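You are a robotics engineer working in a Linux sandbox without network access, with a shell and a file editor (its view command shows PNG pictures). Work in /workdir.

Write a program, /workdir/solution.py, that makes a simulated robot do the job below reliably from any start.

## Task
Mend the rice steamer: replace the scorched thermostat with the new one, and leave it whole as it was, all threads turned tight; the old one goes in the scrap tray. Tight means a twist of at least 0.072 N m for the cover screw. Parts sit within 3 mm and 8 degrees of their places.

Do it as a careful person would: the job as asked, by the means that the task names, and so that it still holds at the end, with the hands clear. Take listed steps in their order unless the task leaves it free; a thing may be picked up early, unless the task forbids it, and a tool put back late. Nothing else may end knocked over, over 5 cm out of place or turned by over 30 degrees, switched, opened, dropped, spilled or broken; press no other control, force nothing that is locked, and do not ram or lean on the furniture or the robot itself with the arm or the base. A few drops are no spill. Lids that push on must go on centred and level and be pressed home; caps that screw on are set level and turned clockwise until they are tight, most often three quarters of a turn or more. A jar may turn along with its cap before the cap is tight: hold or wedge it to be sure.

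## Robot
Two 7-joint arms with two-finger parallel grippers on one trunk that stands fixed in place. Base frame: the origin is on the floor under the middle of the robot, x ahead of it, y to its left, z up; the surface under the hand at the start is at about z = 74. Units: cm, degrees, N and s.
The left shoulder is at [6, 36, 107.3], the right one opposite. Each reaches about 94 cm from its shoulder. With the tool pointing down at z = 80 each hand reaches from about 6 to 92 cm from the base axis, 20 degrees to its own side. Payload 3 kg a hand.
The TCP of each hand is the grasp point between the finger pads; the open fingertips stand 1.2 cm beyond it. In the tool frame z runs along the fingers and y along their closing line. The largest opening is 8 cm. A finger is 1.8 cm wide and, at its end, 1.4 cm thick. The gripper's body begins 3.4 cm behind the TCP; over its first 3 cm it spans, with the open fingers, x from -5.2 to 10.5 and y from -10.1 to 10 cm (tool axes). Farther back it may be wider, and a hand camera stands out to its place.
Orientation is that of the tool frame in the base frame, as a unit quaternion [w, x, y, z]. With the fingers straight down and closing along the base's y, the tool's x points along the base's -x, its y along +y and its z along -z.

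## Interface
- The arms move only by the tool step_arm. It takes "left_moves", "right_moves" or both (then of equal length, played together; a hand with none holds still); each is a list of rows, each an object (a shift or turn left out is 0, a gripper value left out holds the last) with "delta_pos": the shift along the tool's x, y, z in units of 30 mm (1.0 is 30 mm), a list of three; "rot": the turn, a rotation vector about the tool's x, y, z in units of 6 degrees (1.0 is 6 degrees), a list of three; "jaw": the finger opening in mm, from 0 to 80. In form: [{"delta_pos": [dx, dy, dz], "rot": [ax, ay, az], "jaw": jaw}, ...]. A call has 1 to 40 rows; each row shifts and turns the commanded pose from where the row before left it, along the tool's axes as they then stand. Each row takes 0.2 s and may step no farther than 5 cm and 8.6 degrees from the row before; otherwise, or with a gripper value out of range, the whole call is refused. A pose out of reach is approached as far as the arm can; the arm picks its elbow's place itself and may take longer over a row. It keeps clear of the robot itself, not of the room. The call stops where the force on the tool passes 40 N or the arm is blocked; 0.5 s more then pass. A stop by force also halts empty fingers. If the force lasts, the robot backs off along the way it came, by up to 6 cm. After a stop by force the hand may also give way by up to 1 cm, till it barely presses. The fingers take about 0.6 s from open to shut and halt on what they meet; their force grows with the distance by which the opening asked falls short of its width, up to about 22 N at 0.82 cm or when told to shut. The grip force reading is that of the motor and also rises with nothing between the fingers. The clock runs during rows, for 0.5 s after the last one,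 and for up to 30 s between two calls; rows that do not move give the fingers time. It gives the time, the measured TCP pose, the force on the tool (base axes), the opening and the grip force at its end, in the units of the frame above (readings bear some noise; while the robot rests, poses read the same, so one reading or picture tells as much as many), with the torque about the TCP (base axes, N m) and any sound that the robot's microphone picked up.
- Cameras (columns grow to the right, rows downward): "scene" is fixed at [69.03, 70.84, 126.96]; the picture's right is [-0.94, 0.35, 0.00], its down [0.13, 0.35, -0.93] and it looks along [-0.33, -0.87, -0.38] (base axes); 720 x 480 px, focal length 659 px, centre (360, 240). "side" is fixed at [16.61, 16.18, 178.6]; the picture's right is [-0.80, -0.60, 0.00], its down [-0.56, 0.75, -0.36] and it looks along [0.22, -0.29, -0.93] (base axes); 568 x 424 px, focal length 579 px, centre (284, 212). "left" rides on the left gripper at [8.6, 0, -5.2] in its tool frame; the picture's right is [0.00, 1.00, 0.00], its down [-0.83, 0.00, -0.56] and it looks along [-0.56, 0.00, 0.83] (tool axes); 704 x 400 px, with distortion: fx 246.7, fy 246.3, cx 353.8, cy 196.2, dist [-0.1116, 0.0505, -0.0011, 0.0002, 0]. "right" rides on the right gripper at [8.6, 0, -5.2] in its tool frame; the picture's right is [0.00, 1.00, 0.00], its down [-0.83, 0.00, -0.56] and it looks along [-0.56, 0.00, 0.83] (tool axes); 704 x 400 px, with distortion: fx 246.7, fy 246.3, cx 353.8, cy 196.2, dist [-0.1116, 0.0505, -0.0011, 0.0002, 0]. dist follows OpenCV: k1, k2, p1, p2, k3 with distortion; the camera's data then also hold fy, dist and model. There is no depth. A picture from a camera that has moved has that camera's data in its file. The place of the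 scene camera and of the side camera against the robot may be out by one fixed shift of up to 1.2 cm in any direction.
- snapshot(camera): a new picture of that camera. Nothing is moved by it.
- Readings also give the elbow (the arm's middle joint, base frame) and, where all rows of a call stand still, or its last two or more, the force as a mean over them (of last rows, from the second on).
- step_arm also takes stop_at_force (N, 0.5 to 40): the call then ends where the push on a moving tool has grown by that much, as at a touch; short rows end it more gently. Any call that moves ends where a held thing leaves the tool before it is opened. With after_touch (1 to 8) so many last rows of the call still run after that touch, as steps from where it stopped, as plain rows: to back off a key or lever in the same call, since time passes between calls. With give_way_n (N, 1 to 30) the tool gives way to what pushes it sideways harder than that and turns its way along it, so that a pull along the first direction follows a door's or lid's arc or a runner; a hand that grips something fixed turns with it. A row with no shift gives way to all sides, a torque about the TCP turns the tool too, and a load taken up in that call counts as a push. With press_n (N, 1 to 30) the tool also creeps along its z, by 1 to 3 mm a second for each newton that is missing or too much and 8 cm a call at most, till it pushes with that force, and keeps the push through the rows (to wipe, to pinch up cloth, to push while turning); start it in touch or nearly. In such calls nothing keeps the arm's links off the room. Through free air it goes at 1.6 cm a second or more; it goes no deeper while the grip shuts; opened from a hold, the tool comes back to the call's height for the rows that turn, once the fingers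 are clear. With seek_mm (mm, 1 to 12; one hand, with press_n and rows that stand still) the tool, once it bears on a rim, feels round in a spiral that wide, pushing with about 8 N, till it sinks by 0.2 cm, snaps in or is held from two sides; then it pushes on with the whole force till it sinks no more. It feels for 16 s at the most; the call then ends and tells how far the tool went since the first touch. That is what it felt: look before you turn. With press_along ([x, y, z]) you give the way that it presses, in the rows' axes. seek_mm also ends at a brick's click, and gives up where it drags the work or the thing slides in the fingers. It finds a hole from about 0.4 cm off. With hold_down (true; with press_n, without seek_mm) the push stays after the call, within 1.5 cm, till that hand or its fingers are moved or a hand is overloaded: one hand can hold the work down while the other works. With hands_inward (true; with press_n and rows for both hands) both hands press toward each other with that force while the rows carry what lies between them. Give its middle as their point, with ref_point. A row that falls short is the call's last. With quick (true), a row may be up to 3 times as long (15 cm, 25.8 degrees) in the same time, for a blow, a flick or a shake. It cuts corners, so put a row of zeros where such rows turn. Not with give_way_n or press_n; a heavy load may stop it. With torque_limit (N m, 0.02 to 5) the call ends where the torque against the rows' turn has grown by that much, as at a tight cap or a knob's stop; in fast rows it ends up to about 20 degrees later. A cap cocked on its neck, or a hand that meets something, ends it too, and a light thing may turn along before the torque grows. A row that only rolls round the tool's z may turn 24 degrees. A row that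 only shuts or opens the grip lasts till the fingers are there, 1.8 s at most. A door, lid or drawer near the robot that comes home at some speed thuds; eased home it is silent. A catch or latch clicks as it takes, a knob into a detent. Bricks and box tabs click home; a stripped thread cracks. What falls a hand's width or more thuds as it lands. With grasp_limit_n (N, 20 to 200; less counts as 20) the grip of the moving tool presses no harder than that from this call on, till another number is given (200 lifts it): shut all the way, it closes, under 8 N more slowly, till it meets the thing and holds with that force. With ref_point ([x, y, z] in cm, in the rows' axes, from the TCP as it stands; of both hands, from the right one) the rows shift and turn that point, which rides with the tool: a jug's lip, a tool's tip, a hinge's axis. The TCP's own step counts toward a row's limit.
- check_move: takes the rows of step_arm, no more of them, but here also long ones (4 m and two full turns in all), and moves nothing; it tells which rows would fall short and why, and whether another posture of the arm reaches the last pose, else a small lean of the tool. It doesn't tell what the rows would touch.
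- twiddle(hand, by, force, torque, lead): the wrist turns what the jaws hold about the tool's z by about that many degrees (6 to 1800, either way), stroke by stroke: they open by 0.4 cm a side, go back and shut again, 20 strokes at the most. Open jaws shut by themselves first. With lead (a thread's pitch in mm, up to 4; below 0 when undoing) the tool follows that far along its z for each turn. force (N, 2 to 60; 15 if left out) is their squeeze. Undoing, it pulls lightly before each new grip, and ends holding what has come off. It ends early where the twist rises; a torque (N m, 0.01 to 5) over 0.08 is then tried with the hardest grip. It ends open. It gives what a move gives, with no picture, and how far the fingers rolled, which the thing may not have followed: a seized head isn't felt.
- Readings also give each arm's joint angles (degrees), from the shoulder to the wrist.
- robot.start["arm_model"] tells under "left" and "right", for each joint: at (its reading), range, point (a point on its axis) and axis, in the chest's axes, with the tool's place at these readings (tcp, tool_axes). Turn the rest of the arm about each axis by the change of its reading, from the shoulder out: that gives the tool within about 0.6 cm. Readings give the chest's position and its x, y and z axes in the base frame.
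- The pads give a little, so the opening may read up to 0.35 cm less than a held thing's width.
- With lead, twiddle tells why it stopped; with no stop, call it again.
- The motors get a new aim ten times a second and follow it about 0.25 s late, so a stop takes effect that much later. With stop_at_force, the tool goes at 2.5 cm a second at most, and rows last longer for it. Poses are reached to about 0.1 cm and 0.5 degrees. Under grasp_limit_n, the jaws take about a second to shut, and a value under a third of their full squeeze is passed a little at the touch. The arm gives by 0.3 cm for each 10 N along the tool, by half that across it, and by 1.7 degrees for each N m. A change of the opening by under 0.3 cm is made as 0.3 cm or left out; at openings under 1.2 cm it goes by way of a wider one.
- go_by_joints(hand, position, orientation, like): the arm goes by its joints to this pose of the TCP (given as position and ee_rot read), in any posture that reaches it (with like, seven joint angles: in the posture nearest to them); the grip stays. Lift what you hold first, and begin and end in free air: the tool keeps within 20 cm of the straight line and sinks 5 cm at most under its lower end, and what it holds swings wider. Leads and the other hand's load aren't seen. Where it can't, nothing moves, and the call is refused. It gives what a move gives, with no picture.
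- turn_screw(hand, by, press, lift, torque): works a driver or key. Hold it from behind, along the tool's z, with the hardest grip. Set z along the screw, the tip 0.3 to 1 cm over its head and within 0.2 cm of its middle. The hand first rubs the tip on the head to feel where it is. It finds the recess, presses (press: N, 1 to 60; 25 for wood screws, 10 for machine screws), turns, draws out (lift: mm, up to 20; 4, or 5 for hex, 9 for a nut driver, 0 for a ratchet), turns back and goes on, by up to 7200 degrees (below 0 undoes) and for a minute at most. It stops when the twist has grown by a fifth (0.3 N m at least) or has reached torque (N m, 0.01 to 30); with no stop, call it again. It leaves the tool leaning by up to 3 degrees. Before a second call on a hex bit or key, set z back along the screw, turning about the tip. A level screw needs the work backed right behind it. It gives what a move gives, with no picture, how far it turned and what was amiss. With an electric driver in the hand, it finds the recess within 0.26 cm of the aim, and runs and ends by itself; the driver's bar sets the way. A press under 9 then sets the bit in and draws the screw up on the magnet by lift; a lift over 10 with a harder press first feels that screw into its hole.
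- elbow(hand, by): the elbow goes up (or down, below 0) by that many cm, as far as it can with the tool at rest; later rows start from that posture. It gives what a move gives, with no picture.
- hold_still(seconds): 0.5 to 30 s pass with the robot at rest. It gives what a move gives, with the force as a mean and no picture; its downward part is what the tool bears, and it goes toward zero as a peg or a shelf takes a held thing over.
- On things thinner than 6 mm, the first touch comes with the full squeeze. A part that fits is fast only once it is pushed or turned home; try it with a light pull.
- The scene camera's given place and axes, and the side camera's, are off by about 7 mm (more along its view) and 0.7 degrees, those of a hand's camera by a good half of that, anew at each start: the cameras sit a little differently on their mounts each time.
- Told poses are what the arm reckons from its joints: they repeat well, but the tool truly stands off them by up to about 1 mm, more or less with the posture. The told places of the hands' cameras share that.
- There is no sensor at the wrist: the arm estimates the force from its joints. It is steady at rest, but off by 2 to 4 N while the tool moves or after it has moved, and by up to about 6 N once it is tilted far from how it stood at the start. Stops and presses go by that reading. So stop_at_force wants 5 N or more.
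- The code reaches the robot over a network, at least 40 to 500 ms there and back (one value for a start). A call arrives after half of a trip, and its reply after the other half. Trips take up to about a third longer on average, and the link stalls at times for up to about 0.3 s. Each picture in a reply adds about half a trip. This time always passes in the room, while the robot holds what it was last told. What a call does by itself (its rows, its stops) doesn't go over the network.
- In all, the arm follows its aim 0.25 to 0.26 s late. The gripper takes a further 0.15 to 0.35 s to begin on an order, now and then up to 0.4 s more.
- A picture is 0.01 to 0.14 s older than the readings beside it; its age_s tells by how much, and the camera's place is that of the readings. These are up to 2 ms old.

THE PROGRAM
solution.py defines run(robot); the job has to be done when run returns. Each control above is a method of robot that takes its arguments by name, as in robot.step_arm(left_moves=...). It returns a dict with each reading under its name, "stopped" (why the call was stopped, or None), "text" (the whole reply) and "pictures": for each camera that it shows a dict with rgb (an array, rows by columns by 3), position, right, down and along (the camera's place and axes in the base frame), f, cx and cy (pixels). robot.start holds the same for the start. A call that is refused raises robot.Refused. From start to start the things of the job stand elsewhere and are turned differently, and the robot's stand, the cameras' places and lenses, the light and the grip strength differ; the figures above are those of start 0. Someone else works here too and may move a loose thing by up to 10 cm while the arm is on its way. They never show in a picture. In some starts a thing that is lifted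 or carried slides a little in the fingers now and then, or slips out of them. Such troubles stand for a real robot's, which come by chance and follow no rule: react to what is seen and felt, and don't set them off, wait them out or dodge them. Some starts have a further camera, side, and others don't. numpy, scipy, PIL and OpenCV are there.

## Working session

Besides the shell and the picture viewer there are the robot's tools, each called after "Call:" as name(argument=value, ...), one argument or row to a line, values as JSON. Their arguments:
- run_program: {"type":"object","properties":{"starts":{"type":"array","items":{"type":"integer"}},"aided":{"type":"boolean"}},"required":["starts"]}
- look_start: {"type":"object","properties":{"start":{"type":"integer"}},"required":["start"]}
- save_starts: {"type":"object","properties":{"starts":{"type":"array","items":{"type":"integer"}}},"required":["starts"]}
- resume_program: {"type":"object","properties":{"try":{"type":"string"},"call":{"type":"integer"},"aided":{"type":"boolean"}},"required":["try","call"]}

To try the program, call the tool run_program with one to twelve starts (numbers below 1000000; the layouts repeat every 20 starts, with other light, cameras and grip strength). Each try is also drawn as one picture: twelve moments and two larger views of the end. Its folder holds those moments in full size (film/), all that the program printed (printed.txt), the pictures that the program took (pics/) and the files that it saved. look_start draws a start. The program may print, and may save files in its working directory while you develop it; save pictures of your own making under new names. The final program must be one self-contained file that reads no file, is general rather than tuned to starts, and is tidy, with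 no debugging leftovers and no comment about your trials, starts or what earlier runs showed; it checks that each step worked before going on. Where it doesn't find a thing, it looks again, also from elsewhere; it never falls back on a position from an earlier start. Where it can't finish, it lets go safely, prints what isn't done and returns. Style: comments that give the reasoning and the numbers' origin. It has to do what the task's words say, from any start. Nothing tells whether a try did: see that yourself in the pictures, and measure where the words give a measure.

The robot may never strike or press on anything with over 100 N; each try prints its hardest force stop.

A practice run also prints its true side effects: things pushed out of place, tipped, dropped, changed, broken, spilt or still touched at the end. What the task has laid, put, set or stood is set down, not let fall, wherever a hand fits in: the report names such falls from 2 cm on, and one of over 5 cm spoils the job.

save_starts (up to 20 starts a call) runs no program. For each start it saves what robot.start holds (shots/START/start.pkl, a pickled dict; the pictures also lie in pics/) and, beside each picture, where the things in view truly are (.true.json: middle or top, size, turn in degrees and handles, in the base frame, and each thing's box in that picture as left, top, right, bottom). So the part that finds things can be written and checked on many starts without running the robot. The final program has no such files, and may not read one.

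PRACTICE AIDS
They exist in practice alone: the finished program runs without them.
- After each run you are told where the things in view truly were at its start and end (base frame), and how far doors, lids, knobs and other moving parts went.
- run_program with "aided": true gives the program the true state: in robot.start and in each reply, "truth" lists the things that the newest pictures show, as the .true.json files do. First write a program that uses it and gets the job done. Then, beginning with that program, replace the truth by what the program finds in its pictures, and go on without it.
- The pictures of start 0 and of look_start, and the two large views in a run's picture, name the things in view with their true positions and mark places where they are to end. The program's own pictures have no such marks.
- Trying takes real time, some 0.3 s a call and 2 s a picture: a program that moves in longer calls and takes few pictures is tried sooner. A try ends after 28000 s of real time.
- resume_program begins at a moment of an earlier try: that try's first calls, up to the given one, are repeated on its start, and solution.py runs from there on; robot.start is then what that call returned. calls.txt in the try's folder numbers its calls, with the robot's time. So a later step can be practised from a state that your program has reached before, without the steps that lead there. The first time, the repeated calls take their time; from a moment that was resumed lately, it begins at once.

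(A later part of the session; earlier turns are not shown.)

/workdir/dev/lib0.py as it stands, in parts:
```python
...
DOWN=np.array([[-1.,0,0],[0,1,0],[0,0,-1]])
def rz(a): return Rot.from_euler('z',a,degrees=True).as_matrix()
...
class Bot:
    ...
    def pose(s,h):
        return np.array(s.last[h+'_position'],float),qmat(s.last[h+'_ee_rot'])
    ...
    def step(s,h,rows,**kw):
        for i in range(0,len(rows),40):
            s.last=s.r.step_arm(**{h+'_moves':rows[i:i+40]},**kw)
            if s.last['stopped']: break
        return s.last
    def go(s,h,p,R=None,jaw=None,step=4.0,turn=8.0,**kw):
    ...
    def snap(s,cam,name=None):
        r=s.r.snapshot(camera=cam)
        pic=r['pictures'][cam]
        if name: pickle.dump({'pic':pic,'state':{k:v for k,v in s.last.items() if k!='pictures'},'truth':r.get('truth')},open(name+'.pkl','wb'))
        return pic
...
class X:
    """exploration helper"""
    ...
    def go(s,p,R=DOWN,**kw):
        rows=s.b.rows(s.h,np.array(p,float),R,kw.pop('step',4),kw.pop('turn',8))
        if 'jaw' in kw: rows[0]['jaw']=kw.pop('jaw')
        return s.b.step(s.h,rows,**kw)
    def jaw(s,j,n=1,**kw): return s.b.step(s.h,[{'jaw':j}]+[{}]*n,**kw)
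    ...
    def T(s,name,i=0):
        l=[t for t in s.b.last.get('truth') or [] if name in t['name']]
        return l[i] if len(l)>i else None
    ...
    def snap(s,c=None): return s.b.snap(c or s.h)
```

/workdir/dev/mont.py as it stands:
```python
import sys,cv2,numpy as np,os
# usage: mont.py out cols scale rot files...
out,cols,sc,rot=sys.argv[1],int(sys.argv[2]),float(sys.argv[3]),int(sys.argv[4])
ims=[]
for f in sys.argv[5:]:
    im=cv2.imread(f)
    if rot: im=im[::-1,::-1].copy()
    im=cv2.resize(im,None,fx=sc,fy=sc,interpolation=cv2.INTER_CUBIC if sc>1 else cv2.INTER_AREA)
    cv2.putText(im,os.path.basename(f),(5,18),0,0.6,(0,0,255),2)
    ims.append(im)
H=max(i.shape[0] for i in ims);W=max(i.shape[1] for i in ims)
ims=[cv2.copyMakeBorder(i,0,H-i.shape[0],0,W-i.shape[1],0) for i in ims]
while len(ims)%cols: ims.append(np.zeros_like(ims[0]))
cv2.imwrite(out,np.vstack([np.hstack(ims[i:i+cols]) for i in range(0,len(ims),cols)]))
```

View /tmp/m.png

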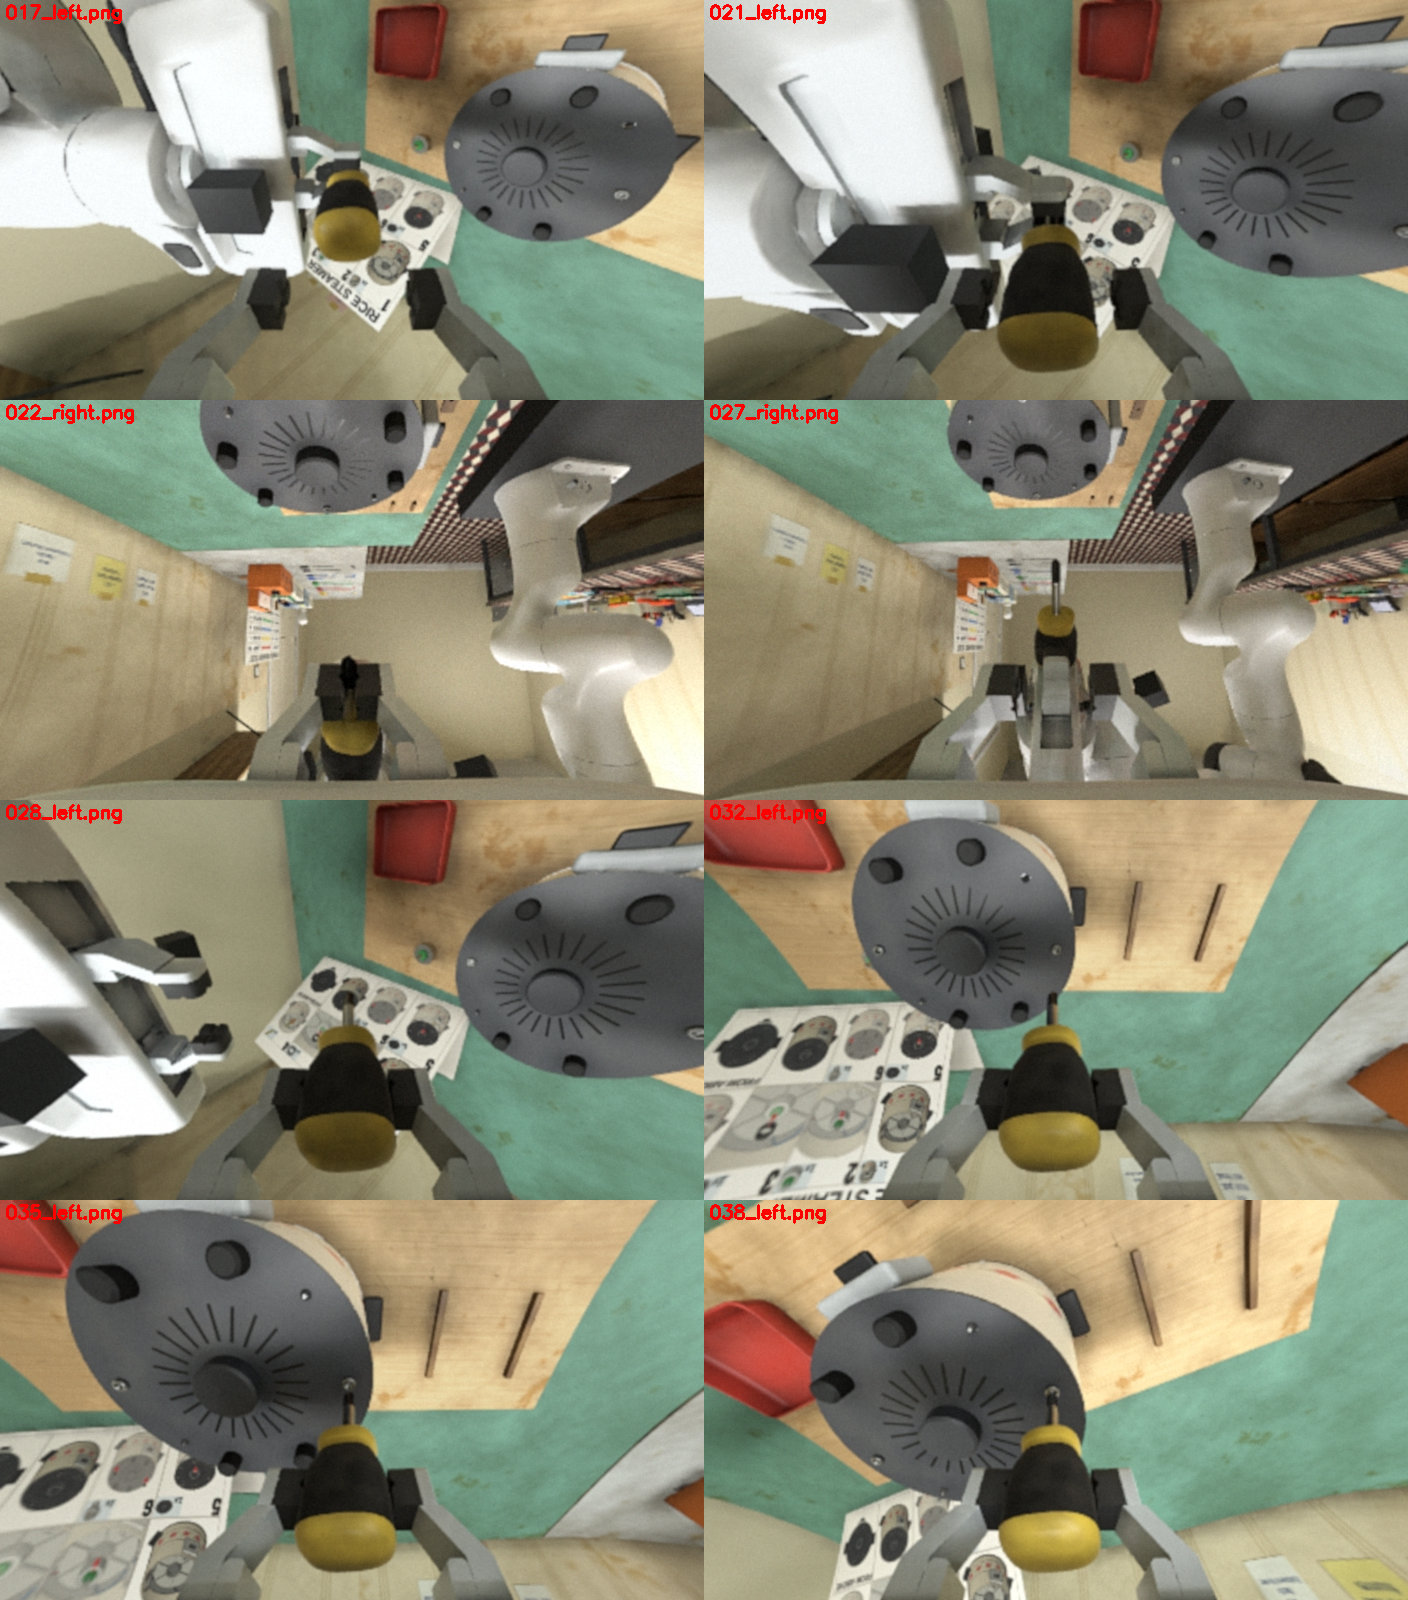

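```bash
cd /workdir; cat dev/lib0.py > solution.py; cat >> solution.py <<'EOF'
def run(robot):
    x=X(robot,'left'); go=x.go; b=x.b
    def tr(tag):
        r=b.last; s=[t for t in r['truth'] if t['name']=='cover screw']; d=x.T('driver'); u=x.T('upturned')
        extra=[l for l in r['text'].split('\n') if not l.startswith(('left','right','chest','time'))]
        print(tag,'t%.0f'%r['time_s'],r['left_position'],'Fz',r['left_wrist_force'][2],'Tz',r['left_torque'][2],'J7',r['left_joint angles'][6],'scr',s[0]['centre'][2],s[0]['yaw'],'drv',d['yaw'],d['tilt'],'pot',u and (u['centre'][:2],u['yaw']),' '.join(extra)[:110])
    go([47.8,16.1,98.6],rz(90)@DOWN,turn=8); go([47.8,16.1,98.3],rz(90)@DOWN); tr('over')
    b.step('left',[{}]*4,press_n=8); tr('press')
    for i in range(3):
        b.step('left',[{'rot':[0,0,-1]}]*4,press_n=8); tr('ccw')
    for i in range(24):
        b.step('left',[{'rot':[0,0,1]}]*2+[{}]*2,press_n=10); tr('cw')
EOF
```

```text
(no output)
```

Call:
resume_program(
  try="runs/018_start0",
  call=30,
  aided=true,
)

```text
start 0: the program ran to its end; ended at 82 s after 30 calls; force stops 0; side effects: rc driver is still touched; picture: runs/019_start0/film.png
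truly, at the start (base frame, cm): new thermostat middle [55.3, -11.5, 77.1], turned 156.0 degrees; rice steamer bottom cover middle [47.8, 8.5, 90.7], turned -90.0 degrees; cover screw middle [47.8, 16.1, 89.9], turned -90.0 degrees; cover screw middle [47.8, 0.9, 89.9], turned -90.0 degrees; scrap top [37.8, -17.0, 75.6], turned -90.0 degrees; upturned rice steamer middle [46.7, 8.5, 82.9], turned -90.0 degrees; rice steamer job board middle [44.8, 8.5, 75.1], turned -90.0 degrees; rice steamer leaflet middle [75.2, -21.4, 87.3], turned -86.0 degrees; scrap tray middle [37.8, -17.0, 76.6], turned -90.0 degrees; stubby screwdriver middle [31.8, 0.0, 76.8], turned -90.0 degrees
truly, at the end (base frame, cm): new thermostat middle [55.3, -11.5, 77.1], turned 156.0 degrees; rice steamer bottom cover middle [47.6, 8.6, 90.7], turned -92.0 degrees; cover screw middle [47.8, 16.2, 89.9], turned 134.0 degrees; cover screw middle [47.4, 1.0, 89.9], turned -91.0 degrees; scrap top [37.8, -17.0, 75.6], turned -90.0 degrees; stubby screwdriver middle [47.7, 16.1, 95.0], turned -145.0 degrees; upturned rice steamer middle [46.6, 8.6, 82.9], turned -92.0 degrees; rice steamer job board middle [44.8, 8.5, 75.1], turned -90.0 degrees; scrap tray middle [37.8, -17.0, 76.6], turned -90.0 degrees; rice steamer leaflet middle [75.2, -21.4, 87.3], turned -86.0 degrees
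0 84 pot ([46.7, 8.5], -90.0) 
cw t49 [47.8, 16.2, 97.67] Fz 10.8 Tz 0.04 J7 95.5 scr 89.9 -90.0 drv 32.0 84 pot ([46.7, 8.5], -90.0) 
cw t50 [47.8, 16.24, 97.7] Fz 9.4 Tz -0.14 J7 83.5 scr 89.9 -90.0 drv 17.0 84 pot ([46.7, 8.5], -90.0) 
cw t52 [47.8, 16.23, 97.7] Fz 10.3 Tz 0.12 J7 71.6 scr 89.9 -90.0 drv 6.0 83 pot ([46.7, 8.5], -90.0) 
cw t53 [47.86, 16.25, 97.65] Fz 8.1 Tz -0.11 J7 59.7 scr 89.9 -90.0 drv -7.0 84 pot ([46.7, 8.5], -90.0) 
cw t55 [47.82, 16.23, 97.59] Fz 9.1 Tz 0.26 J7 48.1 scr 89.9 -90.0 drv -19.0 83 pot ([46.7, 8.5], -90.0) 
cw t56 [47.83, 16.21, 97.59] Fz 10.3 Tz 0.31 J7 36.6 scr 89.9 -102.0 drv -29.0 83 pot ([46.7, 8.5], -90.0) 
cw t58 [47.85, 16.21, 97.59] Fz 10.8 Tz 0.13 J7 24.8 scr 89.9 -114.0 drv -42.0 83 pot ([46.7, 8.5], -90.0) 
cw t59 [47.83, 16.21, 97.59] Fz 8.6 Tz 0.14 J7 13.4 scr 89.9 -125.0 drv -52.0 83 pot ([46.7, 8.5], -90.0) 
cw t61 [47.83, 16.18, 97.59] Fz 8.0 Tz 0.43 J7 1.9 scr 89.9 -137.0 drv -63.0 83 pot ([46.7, 8.5], -90.0) 
cw t62 [47.86, 16.21, 97.59] Fz 10.3 Tz 0.6 J7 -10.0 scr 89.9 -149.0 drv -77.0 83 pot ([46.7, 8.5], -90.0) 
cw t64 [47.84, 16.2, 97.58] Fz 11.0 Tz 0.62 J7 -21.3 scr 89.9 -160.0 drv -86.0 83 pot ([46.7, 8.5], -90.0) 
cw t65 [47.81, 16.25, 97.58] Fz 9.3 Tz 0.48 J7 -32.9 scr 89.9 -172.0 drv -95.0 82 pot ([46.7, 8.5], -90.0) 
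cw t67 [47.78, 16.24, 97.57] Fz 8.5 Tz 0.76 J7 -44.0 scr 89.9 177.0 drv -103.0 83 pot ([46.7, 8.6], -90.0) 
cw t68 [47.82, 16.25, 97.57] Fz 8.6 Tz 0.83 J7 -55.3 scr 89.9 165.0 drv -116.0 82 pot ([46.7, 8.6], -90.0) 
cw t70 [47.8, 16.27, 97.56] Fz 10.0 Tz 0.9 J7 -66.5 scr 89.9 155.0 drv -122.0 83 pot ([46.7, 8.6], -90.0) 
cw t71 [47.86, 16.29, 97.5] Fz 8.2 Tz 0.7 J7 -78.4 scr 89.9 151.0 drv -127.0 82 pot ([46.7, 8.6], -90.0) 
cw t73 [47.83, 16.29, 97.45] Fz 11.6 Tz 0.65 J7 -89.7 scr 89.9 150.0 drv -121.0 82 pot ([46.7, 8.6], -90.0) 
cw t74 [47.87, 16.26, 97.39] Fz 11.2 Tz 0.6 J7 -101.2 scr 89.9 150.0 drv -121.0 81 pot ([46.7, 8.6], -90.0) 
cw t76 [47.82, 16.26, 97.34] Fz 9.7 Tz 0.53 J7 -112.3 scr 89.9 149.0 drv -122.0 81 pot ([46.7, 8.6], -90.0) 
cw t78 [47.83, 16.29, 97.27] Fz 10.8 Tz 0.58 J7 -123.5 scr 89.9 148.0 drv -123.0 81 pot ([46.7, 8.6], -90.0) 
cw t79 [47.82, 16.27, 97.22] Fz 10.1 Tz 0.32 J7 -134.4 scr 89.9 148.0 drv -125.0 80 pot ([46.7, 8.6], -90.0) 
cw t80 [47.8, 16.09, 97.16] Fz 10.5 Tz 0.66 J7 -144.8 scr 89.9 146.0 drv -133.0 80 pot ([46.6, 8.6], -91.0) 
cw t82 [47.78, 16.09, 97.16] Fz 8.3 Tz 1.0 J7 -155.1 scr 89.9 135.0 drv -145.0 80 pot ([46.6, 8.6], -91.0)
```

```bash
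cd /workdir; cat runs/019_start0/printed.txt | cut -c1-230
```

```text
over t40 [47.73, 16.08, 98.24] Fz 0.4 Tz -0.09 J7 112.8 scr 89.9 -90.0 drv 5.0 83 pot ([46.7, 8.5], -90.0) 
press t41 [47.79, 16.11, 97.75] Fz 6.7 Tz -0.02 J7 113.3 scr 89.9 -90.0 drv 8.0 83 pot ([46.7, 8.5], -90.0) 
ccw t43 [47.84, 16.0, 97.7] Fz 11.0 Tz 0.11 J7 119.3 scr 89.9 -90.0 drv 37.0 83 pot ([46.7, 8.5], -90.0) 
ccw t44 [47.82, 16.03, 97.7] Fz 10.1 Tz 0.23 J7 119.9 scr 89.9 -90.0 drv 57.0 83 pot ([46.7, 8.5], -90.0) 
ccw t46 [47.84, 16.17, 97.69] Fz 7.6 Tz 0.18 J7 119.8 scr 89.9 -90.0 drv 60.0 84 pot ([46.7, 8.5], -90.0) 
cw t47 [47.79, 16.22, 97.68] Fz 9.6 Tz 0.13 J7 107.2 scr 89.9 -90.0 drv 43.0 84 pot ([46.7, 8.5], -90.0) 
cw t49 [47.8, 16.2, 97.67] Fz 10.8 Tz 0.04 J7 95.5 scr 89.9 -90.0 drv 32.0 84 pot ([46.7, 8.5], -90.0) 
cw t50 [47.8, 16.24, 97.7] Fz 9.4 Tz -0.14 J7 83.5 scr 89.9 -90.0 drv 17.0 84 pot ([46.7, 8.5], -90.0) 
cw t52 [47.8, 16.23, 97.7] Fz 10.3 Tz 0.12 J7 71.6 scr 89.9 -90.0 drv 6.0 83 pot ([46.7, 8.5], -90.0) 
cw t53 [47.86, 16.25, 97.65] Fz 8.1 Tz -0.11 J7 59.7 scr 89.9 -90.0 drv -7.0 84 pot ([46.7, 8.5], -90.0) 
cw t55 [47.82, 16.23, 97.59] Fz 9.1 Tz 0.26 J7 48.1 scr 89.9 -90.0 drv -19.0 83 pot ([46.7, 8.5], -90.0) 
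cw t56 [47.83, 16.21, 97.59] Fz 10.3 Tz 0.31 J7 36.6 scr 89.9 -102.0 drv -29.0 83 pot ([46.7, 8.5], -90.0) 
cw t58 [47.85, 16.21, 97.59] Fz 10.8 Tz 0.13 J7 24.8 scr 89.9 -114.0 drv -42.0 83 pot ([46.7, 8.5], -90.0) 
cw t59 [47.83, 16.21, 97.59] Fz 8.6 Tz 0.14 J7 13.4 scr 89.9 -125.0 drv -52.0 83 pot ([46.7, 8.5], -90.0) 
cw t61 [47.83, 16.18, 97.59] Fz 8.0 Tz 0.43 J7 1.9 scr 89.9 -137.0 drv -63.0 83 pot ([46.7, 8.5], -90.0) 
cw t62 [47.86, 16.21, 97.59] Fz 10.3 Tz 0.6 J7 -10.0 scr 89.9 -149.0 drv -77.0 83 pot ([46.7, 8.5], -90.0) 
cw t64 [47.84, 16.2, 97.58] Fz 11.0 Tz 0.62 J7 -21.3 scr 89.9 -160.0 drv -86.0 83 pot ([46.7, 8.5], -90.0) 
cw t65 [47.81, 16.25, 97.58] Fz 9.3 Tz 0.48 J7 -32.9 scr 89.9 -172.0 drv -95.0 82 pot ([46.7, 8.5], -90.0) 
cw t67 [47.78, 16.24, 97.57] Fz 8.5 Tz 0.76 J7 -44.0 scr 89.9 177.0 drv -103.0 83 pot ([46.7, 8.6], -90.0) 
cw t68 [47.82, 16.25, 97.57] Fz 8.6 Tz 0.83 J7 -55.3 scr 89.9 165.0 drv -116.0 82 pot ([46.7, 8.6], -90.0) 
cw t70 [47.8, 16.27, 97.56] Fz 10.0 Tz 0.9 J7 -66.5 scr 89.9 155.0 drv -122.0 83 pot ([46.7, 8.6], -90.0) 
cw t71 [47.86, 16.29, 97.5] Fz 8.2 Tz 0.7 J7 -78.4 scr 89.9 151.0 drv -127.0 82 pot ([46.7, 8.6], -90.0) 
cw t73 [47.83, 16.29, 97.45] Fz 11.6 Tz 0.65 J7 -89.7 scr 89.9 150.0 drv -121.0 82 pot ([46.7, 8.6], -90.0) 
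cw t74 [47.87, 16.26, 97.39] Fz 11.2 Tz 0.6 J7 -101.2 scr 89.9 150.0 drv -121.0 81 pot ([46.7, 8.6], -90.0) 
cw t76 [47.82, 16.26, 97.34] Fz 9.7 Tz 0.53 J7 -112.3 scr 89.9 149.0 drv -122.0 81 pot ([46.7, 8.6], -90.0) 
cw t78 [47.83, 16.29, 97.27] Fz 10.8 Tz 0.58 J7 -123.5 scr 89.9 148.0 drv -123.0 81 pot ([46.7, 8.6], -90.0) 
cw t79 [47.82, 16.27, 97.22] Fz 10.1 Tz 0.32 J7 -134.4 scr 89.9 148.0 drv -125.0 80 pot ([46.7, 8.6], -90.0) 
cw t80 [47.8, 16.09, 97.16] Fz 10.5 Tz 0.66 J7 -144.8 scr 89.9 146.0 drv -133.0 80 pot ([46.6, 8.6], -91.0) 
cw t82 [47.78, 16.09, 97.16] Fz 8.3 Tz 1.0 J7 -155.1 scr 89.9 135.0 drv -145.0 80 pot ([46.6, 8.6], -91.0) 
```

```bash
cd /workdir; cat dev/lib0.py > solution.py; cat >> solution.py <<'EOF'
def run(robot):
    x=X(robot,'left'); go=x.go; b=x.b
    def scr(i):
        s=sorted([t for t in b.last['truth'] if t['name']=='cover screw'],key=lambda t:-t['centre'][1]); return s[i]
    def tr(tag,i):
        r=b.last; s=scr(i); d=x.T('driver'); u=x.T('bottom cover')
        extra=[l for l in r['text'].split('\n') if not l.startswith(('left','right','chest','time'))]
        print(tag,'t%.0f'%r['time_s'],r['left_position'],'F',r['left_wrist_force'],'Tz',r['left_torque'][2],'J7',r['left_joint angles'][6],'scr',s['centre'],s['yaw'],s['tilt'],'drv',d['tilt'],'cov',u and (u['centre'],u['yaw']),' '.join(extra)[:60])
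    def at_j7(j):
        p,R=b.pose('left'); d=j-b.last['left_joint angles'][6]
        n=int(np.ceil(abs(d)/23))+0; return [{'rot':[0,0,-d/n/6]}]*n
    for i in (0,1):
        P=np.array(scr(i)['centre']); 
        go([P[0],P[1],101],b.pose('left')[1]); 
        for k in range(9):
            b.step('left',at_j7(-170))
            R=b.pose('left')[1]; yaw=np.degrees(np.arctan2(-R[1,0],-R[0,0])); R=rz(yaw)@DOWN
            P=np.array(scr(i)['centre']); z=P[2]+8.0
            go([P[0],P[1],z],R)
            b.step('left',[{}]+[{'rot':[0,0,-22.5/6]}]*12,press_n=8); tr('out',i)
            b.step('left',[{'delta_pos':[0,0,-0.25]}])
        tr('lifted',i); x.snap()
        b.step('left',[{'delta_pos':[0,0,-1]}]); tr('lifted',i)
    b.step('left',at_j7(20)); go([45,35,110]); x.h='right'
    C=np.array(x.T('bottom cover')['centre'])
    go([C[0],C[1],100],jaw=55); x.snap(); go([C[0],C[1],91.55],step=2); go([C[0],C[1],91.55]); x.jaw(0); x.tr('grip','cover')
    go([C[0],C[1],92.3],step=0.2); x.tr('lift','cover','upturned'); go([C[0],C[1],95],step=1); x.tr('lift','cover','upturned'); x.snap()
EOF
```

```text
(no output)
```

Call:
resume_program(
  try="runs/018_start0",
  call=30,
  aided=true,
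)

```text
start 0: the program ran to its end; ended at 222 s after 88 calls; force stops 0; side effects: rc cover is still touched; rc driver is still touched; picture: runs/020_start0/film.png
truly, at the start (base frame, cm): new thermostat middle [55.3, -11.5, 77.1], turned 156.0 degrees; rice steamer bottom cover middle [47.8, 8.5, 90.7], turned -90.0 degrees; cover screw middle [47.8, 16.1, 89.9], turned -90.0 degrees; cover screw middle [47.8, 0.9, 89.9], turned -90.0 degrees; scrap top [37.8, -17.0, 75.6], turned -90.0 degrees; upturned rice steamer middle [46.7, 8.5, 82.9], turned -90.0 degrees; rice steamer job board middle [44.8, 8.5, 75.1], turned -90.0 degrees; rice steamer leaflet middle [75.2, -21.4, 87.3], turned -86.0 degrees; scrap tray middle [37.8, -17.0, 76.6], turned -90.0 degrees; stubby screwdriver middle [31.8, 0.0, 76.8], turned -90.0 degrees
truly, at the end (base frame, cm): new thermostat middle [55.3, -11.5, 77.1], turned 156.0 degrees; thermostat spring middle [47.8, 8.5, 87.6], turned -90.0 degrees; switch lever middle [44.6, 8.5, 88.8], turned -90.0 degrees; rice steamer bottom cover middle [47.8, 8.5, 94.2], turned -91.0 degrees; cover screw middle [47.9, 16.1, 93.4], turned 87.0 degrees; cover screw middle [47.7, 0.9, 93.4], turned -111.0 degrees; scorched thermostat middle [47.8, 8.5, 87.1], turned -90.0 degrees; scrap top [37.8, -17.0, 75.6], turned -90.0 degrees; stubby screwdriver middle [44.8, 34.6, 107.4], turned -81.0 degrees; upturned rice steamer middle [46.8, 8.5, 82.9], turned -90.0 degrees; rice steamer job board middle [44.8, 8.5, 75.1], turned -90.0 degrees; scrap tray middle [37.8, -17.0, 76.6], turned -90.0 degrees; rice steamer leaflet middle [75.2, -21.4, 87.3], turned -86.0 degrees
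r [47.9, 16.1, 90.3] 84.0 0 drv 83 cov ([47.8, 8.5, 90.7], -90.0) 
lifted t118 [47.9, 16.08, 98.4] F [-0.1, -0.3, 1.4] Tz 0.05 J7 100.1 scr [47.9, 16.1, 90.3] 87.0 0 drv 83 cov ([47.8, 8.5, 90.7], -90.0) 
lifted t120 [47.88, 16.13, 101.43] F [0.5, 0.5, 0.2] Tz 0.03 J7 99.4 scr [47.9, 16.1, 90.3] 87.0 0 drv 83 cov ([47.8, 8.5, 90.7], -90.0) 
out t131 [47.83, 0.91, 97.65] F [-1.3, 1.8, 9.5] Tz 0.07 J7 100.9 scr [47.8, 0.9, 89.9] 155.0 0 drv 83 cov ([47.8, 8.5, 90.7], -90.0) 
out t141 [47.8, 0.91, 97.68] F [-1.0, 2.2, 8.7] Tz 0.12 J7 100.0 scr [47.8, 0.9, 90.0] 65.0 0 drv 83 cov ([47.8, 8.5, 90.7], -90.0) 
out t150 [47.84, 0.9, 97.72] F [-1.9, 3.7, 8.2] Tz -0.05 J7 100.0 scr [47.8, 0.9, 90.0] -108.0 0 drv 83 cov ([47.8, 8.5, 90.7], -90.0) 
out t159 [47.83, 0.93, 97.78] F [-1.3, 2.7, 9.7] Tz 0.08 J7 99.8 scr [47.8, 0.9, 90.1] 158.0 0 drv 83 cov ([47.8, 8.5, 90.7], -90.0) 
out t168 [47.82, 0.93, 97.85] F [-1.7, 2.6, 9.0] Tz 0.02 J7 100.6 scr [47.8, 0.9, 90.2] 67.0 0 drv 83 cov ([47.8, 8.5, 90.7], -90.0) 
out t177 [47.84, 0.85, 97.87] F [0.7, 4.4, 8.5] Tz 0.11 J7 100.4 scr [47.8, 0.9, 90.2] -108.0 0 drv 83 cov ([47.8, 8.5, 90.7], -90.0) 
out t187 [47.85, 0.87, 97.93] F [0.9, 1.8, 7.1] Tz 0.11 J7 99.7 scr [47.8, 0.9, 90.3] 158.0 0 drv 83 cov ([47.8, 8.5, 90.7], -90.0) 
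out t196 [47.84, 0.87, 97.98] F [1.0, 3.0, 7.0] Tz 0.13 J7 99.8 scr [47.8, 0.9, 90.3] 66.0 0 drv 83 cov ([47.8, 8.5, 90.7], -90.0) 
out t205 [47.79, 0.88, 97.96] F [0.9, 0.3, 8.3] Tz -0.04 J7 100.4 scr [47.9, 0.9, 90.3] -108.0 0 drv 83 cov ([47.8, 8.5, 90.7], -90.0) 
lifted t206 [47.78, 0.86, 98.37] F [0.1, -0.2, 0.2] Tz 0.05 J7 100.1 scr [47.8, 0.9, 90.3] -111.0 0 drv 83 cov ([47.8, 8.5, 90.7], -90.0) 
lifted t207 [47.72, 0.93, 101.31] F [1.7, 0.5, -0.3] Tz 0.04 J7 99.6 scr [47.8, 0.9, 90.3] -111.0 0 drv 83 cov ([47.8, 8.5, 90.7], -90.0) 
grip t219 [47.8, 8.39, 91.63] [0.5, 0.4, 0.1] o 3.94 22.0 [('rice stea', [47.8, 8.4, 90.7], -90.0, 0), ('cover scr', [47.9, 16.1, 90.3], 87.0, 0), ('cover scr', [47.8, 0.9, 90.3], -111.0, 0)] 
lift t220 [47.83, 8.51, 92.18] [1.3, -1.5, -2.9] o 3.94 22.5 [('rice stea', [47.9, 8.5, 91.3], -90.0, 0), ('cover scr', [47.9, 16.1, 90.4], 87.0, 0), ('cover scr', [47.9, 0.9, 90.5], -111.0, 0), ('upturned ', [46.8, 8.5, 82.9], -90.0, 0)] 
lift t222 [47.76, 8.5, 95.09] [1.2, 0.6, -1.0] o 3.94 22.1 [('rice stea', [47.8, 8.5, 94.2], -91.0, 0), ('cover scr', [47.9, 16.1, 93.4], 87.0, 0), ('cover scr', [47.7, 0.9, 93.4], -111.0, 0), ('upturned ', [46.8, 8.5, 82.9], -90.0, 0)]
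```

```bash
cd /workdir; head -14 runs/020_start0/printed.txt | cut -c1-230
```

```text
out t44 [47.79, 16.17, 97.68] F [-3.6, 2.0, 9.6] Tz 0.06 J7 100.0 scr [47.8, 16.1, 90.0] 172.0 0 drv 83 cov ([47.8, 8.5, 90.7], -90.0) 
out t53 [47.82, 16.17, 97.71] F [-2.2, 3.1, 7.7] Tz 0.16 J7 100.0 scr [47.8, 16.1, 90.0] -1.0 0 drv 83 cov ([47.8, 8.5, 90.7], -90.0) 
out t62 [47.81, 16.15, 97.75] F [-3.2, 2.9, 7.7] Tz 0.11 J7 100.1 scr [47.8, 16.1, 90.1] -95.0 0 drv 83 cov ([47.8, 8.5, 90.7], -90.0) 
out t72 [47.84, 16.16, 97.83] F [-4.5, 1.0, 9.9] Tz -0.04 J7 100.3 scr [47.8, 16.1, 90.1] 173.0 0 drv 83 cov ([47.8, 8.5, 90.7], -90.0) 
out t81 [47.85, 16.14, 97.87] F [-3.4, 3.5, 8.4] Tz -0.19 J7 100.7 scr [47.8, 16.1, 90.2] 83.0 0 drv 83 cov ([47.8, 8.5, 90.7], -90.0) 
out t90 [47.86, 16.17, 97.93] F [-1.4, 1.9, 9.3] Tz -0.11 J7 99.7 scr [47.8, 16.1, 90.2] -7.0 0 drv 83 cov ([47.8, 8.5, 90.7], -90.0) 
out t99 [47.89, 16.13, 97.98] F [-4.9, -1.2, 9.6] Tz 0.07 J7 100.0 scr [47.8, 16.1, 90.3] -97.0 0 drv 83 cov ([47.8, 8.5, 90.7], -90.0) 
out t108 [47.87, 16.14, 98.02] F [-3.4, 0.8, 9.7] Tz -0.02 J7 99.6 scr [47.9, 16.1, 90.3] 173.0 0 drv 83 cov ([47.8, 8.5, 90.7], -90.0) 
out t118 [47.92, 16.13, 98.04] F [-2.9, 0.0, 6.7] Tz -0.12 J7 100.1 scr [47.9, 16.1, 90.3] 84.0 0 drv 83 cov ([47.8, 8.5, 90.7], -90.0) 
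lifted t118 [47.9, 16.08, 98.4] F [-0.1, -0.3, 1.4] Tz 0.05 J7 100.1 scr [47.9, 16.1, 90.3] 87.0 0 drv 83 cov ([47.8, 8.5, 90.7], -90.0) 
lifted t120 [47.88, 16.13, 101.43] F [0.5, 0.5, 0.2] Tz 0.03 J7 99.4 scr [47.9, 16.1, 90.3] 87.0 0 drv 83 cov ([47.8, 8.5, 90.7], -90.0) 
out t131 [47.83, 0.91, 97.65] F [-1.3, 1.8, 9.5] Tz 0.07 J7 100.9 scr [47.8, 0.9, 89.9] 155.0 0 drv 83 cov ([47.8, 8.5, 90.7], -90.0) 
out t141 [47.8, 0.91, 97.68] F [-1.0, 2.2, 8.7] Tz 0.12 J7 100.0 scr [47.8, 0.9, 90.0] 65.0 0 drv 83 cov ([47.8, 8.5, 90.7], -90.0) 
out t150 [47.84, 0.9, 97.72] F [-1.9, 3.7, 8.2] Tz -0.05 J7 100.0 scr [47.8, 0.9, 90.0] -108.0 0 drv 83 cov ([47.8, 8.5, 90.7], -90.0) 
```

```bash
cd /workdir; tail -1 runs/020_start0/calls.txt; cat dev/lib0.py > solution.py; cat >> solution.py <<'EOF'
def run(robot):
    x=X(robot,'right'); go=x.go; b=x.b
    def scr(i):
        s=sorted([t for t in b.last['truth'] if t['name']=='cover screw'],key=lambda t:-t['centre'][1]); return s[i]
    def tr(tag,i):
        r=b.last; s=scr(i); d=x.T('driver'); u=x.T('bottom cover')
        extra=[l for l in r['text'].split('\n') if not l.startswith(('left','right','chest','time'))]
        print(tag,'t%.0f'%r['time_s'],r['left_position'],'F',r['left_wrist_force'],'Tz',r['left_torque'][2],'J7',r['left_joint angles'][6],'scr',s['centre'],s['yaw'],s['tilt'],'drv',d['tilt'],'cov',u and (u['centre'],u['yaw']),' '.join(extra)[:60])
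    def at_j7(j):
        p,R=b.pose('left'); d=j-b.last['left_joint angles'][6]
        n=int(np.ceil(abs(d)/23))+0; return [{'rot':[0,0,-d/n/6]}]*n
    for off in (0.1,0.2,0.3,0.0):
        go([47.8+off,8.5,93.2]); go([47.8+off,8.5,93.2])
        go([47.8+off,8.5,91.3],step=0.15,stop_at_force=5); x.tr('off %g'%off,'cover','upturned')
    x.jaw(55); x.tr('open','cover'); go([47.8,8.5,100]); x.snap(); go([45,-25,110]); x.h='left'
    for i in (0,):
        P=np.array(scr(i)['centre']); 
        go([P[0],P[1],104],b.pose('left')[1]); go([P[0],P[1],101],b.pose('left')[1]); 
        for k in range(11):
            b.step('left',at_j7(100))
            R=b.pose('left')[1]; yaw=np.degrees(np.arctan2(-R[1,0],-R[0,0])); R=rz(yaw)@DOWN
            P=np.array(scr(i)['centre']); z=P[2]+8.0
            go([P[0],P[1],z],R)
            b.step('left',[{}]+[{'rot':[0,0,22.5/6]}]*12,press_n=8,torque_limit=0.3); tr('in',i)
            if b.last['stopped']:
                for j in range(3): b.step('left',[{'rot':[0,0,0.05]},{},{}],press_n=8); tr('  hold',i)
            b.step('left',[{'delta_pos':[0,0,-0.25]}])
EOF
```

```text
118 221.7 s snapshot
```

Call:
resume_program(
  try="runs/020_start0",
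  call=118,
  aided=true,
)

```text
start 0: the program ran to its end; ended at 362 s after 71 calls; force stops 0; side effects: rc driver is still touched; picture: runs/021_start0/film.png
truly, at the start (base frame, cm): new thermostat middle [55.3, -11.5, 77.1], turned 156.0 degrees; rice steamer bottom cover middle [47.8, 8.5, 90.7], turned -90.0 degrees; cover screw middle [47.8, 16.1, 89.9], turned -90.0 degrees; cover screw middle [47.8, 0.9, 89.9], turned -90.0 degrees; scrap top [37.8, -17.0, 75.6], turned -90.0 degrees; upturned rice steamer middle [46.7, 8.5, 82.9], turned -90.0 degrees; rice steamer job board middle [44.8, 8.5, 75.1], turned -90.0 degrees; rice steamer leaflet middle [75.2, -21.4, 87.3], turned -86.0 degrees; scrap tray middle [37.8, -17.0, 76.6], turned -90.0 degrees; stubby screwdriver middle [31.8, 0.0, 76.8], turned -90.0 degrees
truly, at the end (base frame, cm): new thermostat middle [55.3, -11.5, 77.1], turned 156.0 degrees; rice steamer bottom cover middle [47.9, 8.4, 90.7], turned -91.0 degrees; cover screw middle [48.0, 15.9, 89.9], turned -98.0 degrees; cover screw middle [47.8, 0.7, 90.3], turned -112.0 degrees; scrap top [37.8, -17.0, 75.6], turned -90.0 degrees; stubby screwdriver middle [47.9, 15.5, 95.4], turned -105.0 degrees; upturned rice steamer middle [46.8, 8.3, 82.9], turned -91.0 degrees; rice steamer job board middle [44.8, 8.5, 75.1], turned -90.0 degrees; scrap tray middle [37.8, -17.0, 76.6], turned -90.0 degrees; rice steamer leaflet middle [75.2, -21.4, 87.3], turned -86.0 degrees
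77] F [-1.7, 3.3, 7.6] Tz 0.05 J7 -169.6 scr [47.9, 15.9, 90.1] 0.0 0 drv 83 cov ([47.9, 8.4, 90.7], -91.0) 
in t298 [47.92, 15.94, 97.69] F [-1.3, 1.1, 6.2] Tz -0.15 J7 -170.7 scr [47.9, 15.9, 90.1] 89.0 0 drv 83 cov ([47.9, 8.4, 90.7], -91.0) 
in t307 [47.93, 15.93, 97.64] F [-1.8, 2.2, 7.5] Tz 0.0 J7 -170.2 scr [47.9, 15.9, 90.0] 180.0 0 drv 83 cov ([47.9, 8.4, 90.7], -91.0) 
in t317 [47.9, 15.9, 97.58] F [-1.1, 2.8, 8.6] Tz 0.07 J7 -169.4 scr [47.9, 15.9, 90.0] -7.0 0 drv 83 cov ([47.9, 8.4, 90.7], -91.0) 
in t327 [47.94, 15.89, 97.51] F [-1.7, 0.1, 6.9] Tz 0.01 J7 -170.0 scr [47.9, 15.9, 89.9] 90.0 0 drv 83 cov ([47.9, 8.4, 90.7], -91.0) 
in t336 [47.88, 15.89, 97.5] F [0.8, 0.7, 0.5] Tz -0.22 J7 -124.8 scr [47.9, 15.9, 89.9] -53.0 0 drv 83 cov ([47.9, 8.4, 90.7], -91.0) stopped in row 12 (left hand): the torque grew by the amount
  hold t337 [47.9, 15.87, 97.49] F [-1.1, 1.7, 7.3] Tz -0.22 J7 -124.7 scr [47.9, 15.9, 89.9] -53.0 0 drv 83 cov ([47.9, 8.4, 90.7], -91.0) 
  hold t338 [47.92, 15.86, 97.49] F [-2.1, 1.4, 9.2] Tz -0.21 J7 -125.1 scr [47.9, 15.9, 89.9] -53.0 0 drv 83 cov ([47.9, 8.4, 90.7], -91.0) 
  hold t340 [47.95, 15.82, 97.48] F [-2.3, 1.3, 10.1] Tz -0.1 J7 -125.5 scr [47.9, 15.9, 89.9] -53.0 0 drv 83 cov ([47.9, 8.4, 90.7], -91.0) 
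in t346 [47.98, 15.87, 97.49] F [0.1, -0.6, 2.2] Tz -0.06 J7 22.0 scr [48.0, 15.9, 89.9] -86.0 0 drv 84 cov ([47.9, 8.4, 90.7], -91.0) stopped in row 6 (left hand): the torque grew by the amount 
  hold t348 [47.99, 15.85, 97.49] F [-1.5, 0.3, 7.8] Tz -0.07 J7 22.2 scr [48.0, 15.9, 89.9] -86.0 0 drv 84 cov ([47.9, 8.4, 90.7], -91.0) 
  hold t349 [48.02, 15.84, 97.48] F [-2.5, 0.4, 9.3] Tz -0.07 J7 21.7 scr [48.0, 15.9, 89.9] -86.0 0 drv 84 cov ([47.9, 8.4, 90.7], -91.0) 
  hold t350 [48.02, 15.83, 97.48] F [-1.9, 1.0, 9.2] Tz -0.12 J7 21.2 scr [48.0, 15.9, 89.9] -86.0 0 drv 84 cov ([47.9, 8.4, 90.7], -91.0) 
in t357 [48.03, 15.85, 97.46] F [1.4, -0.2, 0.0] Tz -0.12 J7 8.2 scr [48.0, 15.9, 89.9] -98.0 0 drv 84 cov ([47.9, 8.4, 90.7], -91.0) stopped in row 7 (left hand): the torque grew by the amount 
  hold t358 [48.06, 15.84, 97.46] F [-1.4, 1.2, 8.7] Tz -0.11 J7 8.3 scr [48.0, 15.9, 89.9] -98.0 0 drv 84 cov ([47.9, 8.4, 90.7], -91.0) 
  hold t360 [48.05, 15.83, 97.46] F [0.3, -0.1, 6.9] Tz -0.1 J7 7.8 scr [48.0, 15.9, 89.9] -98.0 0 drv 84 cov ([47.9, 8.4, 90.7], -91.0) 
  hold t361 [48.06, 15.83, 97.46] F [0.4, -0.5, 6.2] Tz -0.12 J7 7.8 scr [48.0, 15.9, 89.9] -98.0 0 drv 84 cov ([47.9, 8.4, 90.7], -91.0)
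```

```bash
cd /workdir; head -16 runs/021_start0/printed.txt | cut -c1-290
```

```text
off 0.1 t225 [47.87, 8.54, 91.56] [0.3, 0.0, 1.5] o 3.94 21.4 [('rice stea', [47.9, 8.5, 90.7], -90.0, 0), ('cover scr', [47.8, 16.1, 90.3], 175.0, 0), ('cover scr', [47.8, 0.9, 90.3], -112.0, 0), ('upturned ', [46.8, 8.5, 82.9], -90.0, 0)] stopped in row
off 0.2 t230 [47.88, 8.43, 92.22] [1.2, 0.5, 2.3] o 3.94 22.2 [('rice stea', [47.9, 8.4, 91.3], -90.0, 0), ('cover scr', [47.9, 16.0, 90.6], 174.0, 0), ('cover scr', [47.7, 0.7, 90.5], -112.0, 0), ('upturned ', [46.8, 8.3, 82.9], -90.0, 0)] stopped in row
off 0.3 t234 [48.13, 8.56, 92.37] [0.2, 1.0, 1.0] o 3.94 22.7 [('rice stea', [48.2, 8.6, 91.5], -90.0, 0), ('cover scr', [48.2, 16.1, 90.7], 174.0, 0), ('cover scr', [48.0, 0.8, 90.7], -112.0, 0), ('upturned ', [46.8, 8.3, 82.9], -90.0, 0)] stopped in row
off 0 t239 [47.85, 8.39, 91.71] [1.0, 0.2, 1.3] o 3.94 21.6 [('rice stea', [47.9, 8.4, 90.8], -90.0, 1), ('cover scr', [47.9, 15.9, 90.3], 175.0, 0), ('cover scr', [47.7, 0.7, 90.3], -112.0, 0), ('upturned ', [46.8, 8.3, 82.9], -90.0, 0)] stopped in row
open t240 [47.9, 8.5, 91.71] [0.0, -0.2, 1.4] o 5.54 0.0 [('rice stea', [47.9, 8.4, 90.7], -90.0, 0), ('cover scr', [47.9, 15.9, 90.3], 175.0, 0), ('cover scr', [47.7, 0.7, 90.3], -112.0, 0)] 
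in t257 [47.94, 15.91, 97.91] F [-0.3, 0.9, 7.5] Tz -0.05 J7 -168.8 scr [47.9, 15.9, 90.3] -5.0 0 drv 83 cov ([47.9, 8.4, 90.7], -91.0) 
in t268 [47.94, 15.91, 97.88] F [-1.7, 1.1, 10.3] Tz -0.16 J7 -170.5 scr [47.9, 15.9, 90.2] 90.0 0 drv 83 cov ([47.9, 8.4, 90.7], -91.0) 
in t277 [47.92, 15.93, 97.8] F [-0.9, 0.8, 6.6] Tz -0.01 J7 -170.2 scr [47.9, 15.9, 90.2] -97.0 0 drv 83 cov ([47.9, 8.4, 90.7], -91.0) 
in t288 [47.85, 15.92, 97.77] F [-1.7, 3.3, 7.6] Tz 0.05 J7 -169.6 scr [47.9, 15.9, 90.1] 0.0 0 drv 83 cov ([47.9, 8.4, 90.7], -91.0) 
in t298 [47.92, 15.94, 97.69] F [-1.3, 1.1, 6.2] Tz -0.15 J7 -170.7 scr [47.9, 15.9, 90.1] 89.0 0 drv 83 cov ([47.9, 8.4, 90.7], -91.0) 
in t307 [47.93, 15.93, 97.64] F [-1.8, 2.2, 7.5] Tz 0.0 J7 -170.2 scr [47.9, 15.9, 90.0] 180.0 0 drv 83 cov ([47.9, 8.4, 90.7], -91.0) 
in t317 [47.9, 15.9, 97.58] F [-1.1, 2.8, 8.6] Tz 0.07 J7 -169.4 scr [47.9, 15.9, 90.0] -7.0 0 drv 83 cov ([47.9, 8.4, 90.7], -91.0) 
in t327 [47.94, 15.89, 97.51] F [-1.7, 0.1, 6.9] Tz 0.01 J7 -170.0 scr [47.9, 15.9, 89.9] 90.0 0 drv 83 cov ([47.9, 8.4, 90.7], -91.0) 
in t336 [47.88, 15.89, 97.5] F [0.8, 0.7, 0.5] Tz -0.22 J7 -124.8 scr [47.9, 15.9, 89.9] -53.0 0 drv 83 cov ([47.9, 8.4, 90.7], -91.0) stopped in row 12 (left hand): the torque grew by the amount
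  hold t337 [47.9, 15.87, 97.49] F [-1.1, 1.7, 7.3] Tz -0.22 J7 -124.7 scr [47.9, 15.9, 89.9] -53.0 0 drv 83 cov ([47.9, 8.4, 90.7], -91.0) 
  hold t338 [47.92, 15.86, 97.49] F [-2.1, 1.4, 9.2] Tz -0.21 J7 -125.1 scr [47.9, 15.9, 89.9] -53.0 0 drv 83 cov ([47.9, 8.4, 90.7], -91.0) 
```

```bash
cd /workdir; python dev/mont.py /tmp/m.png 4 0.55 1 $(for i in $(seq 0 19); do echo shots/$i/pics/000_right.png; done)
```

```text
(no output)
```

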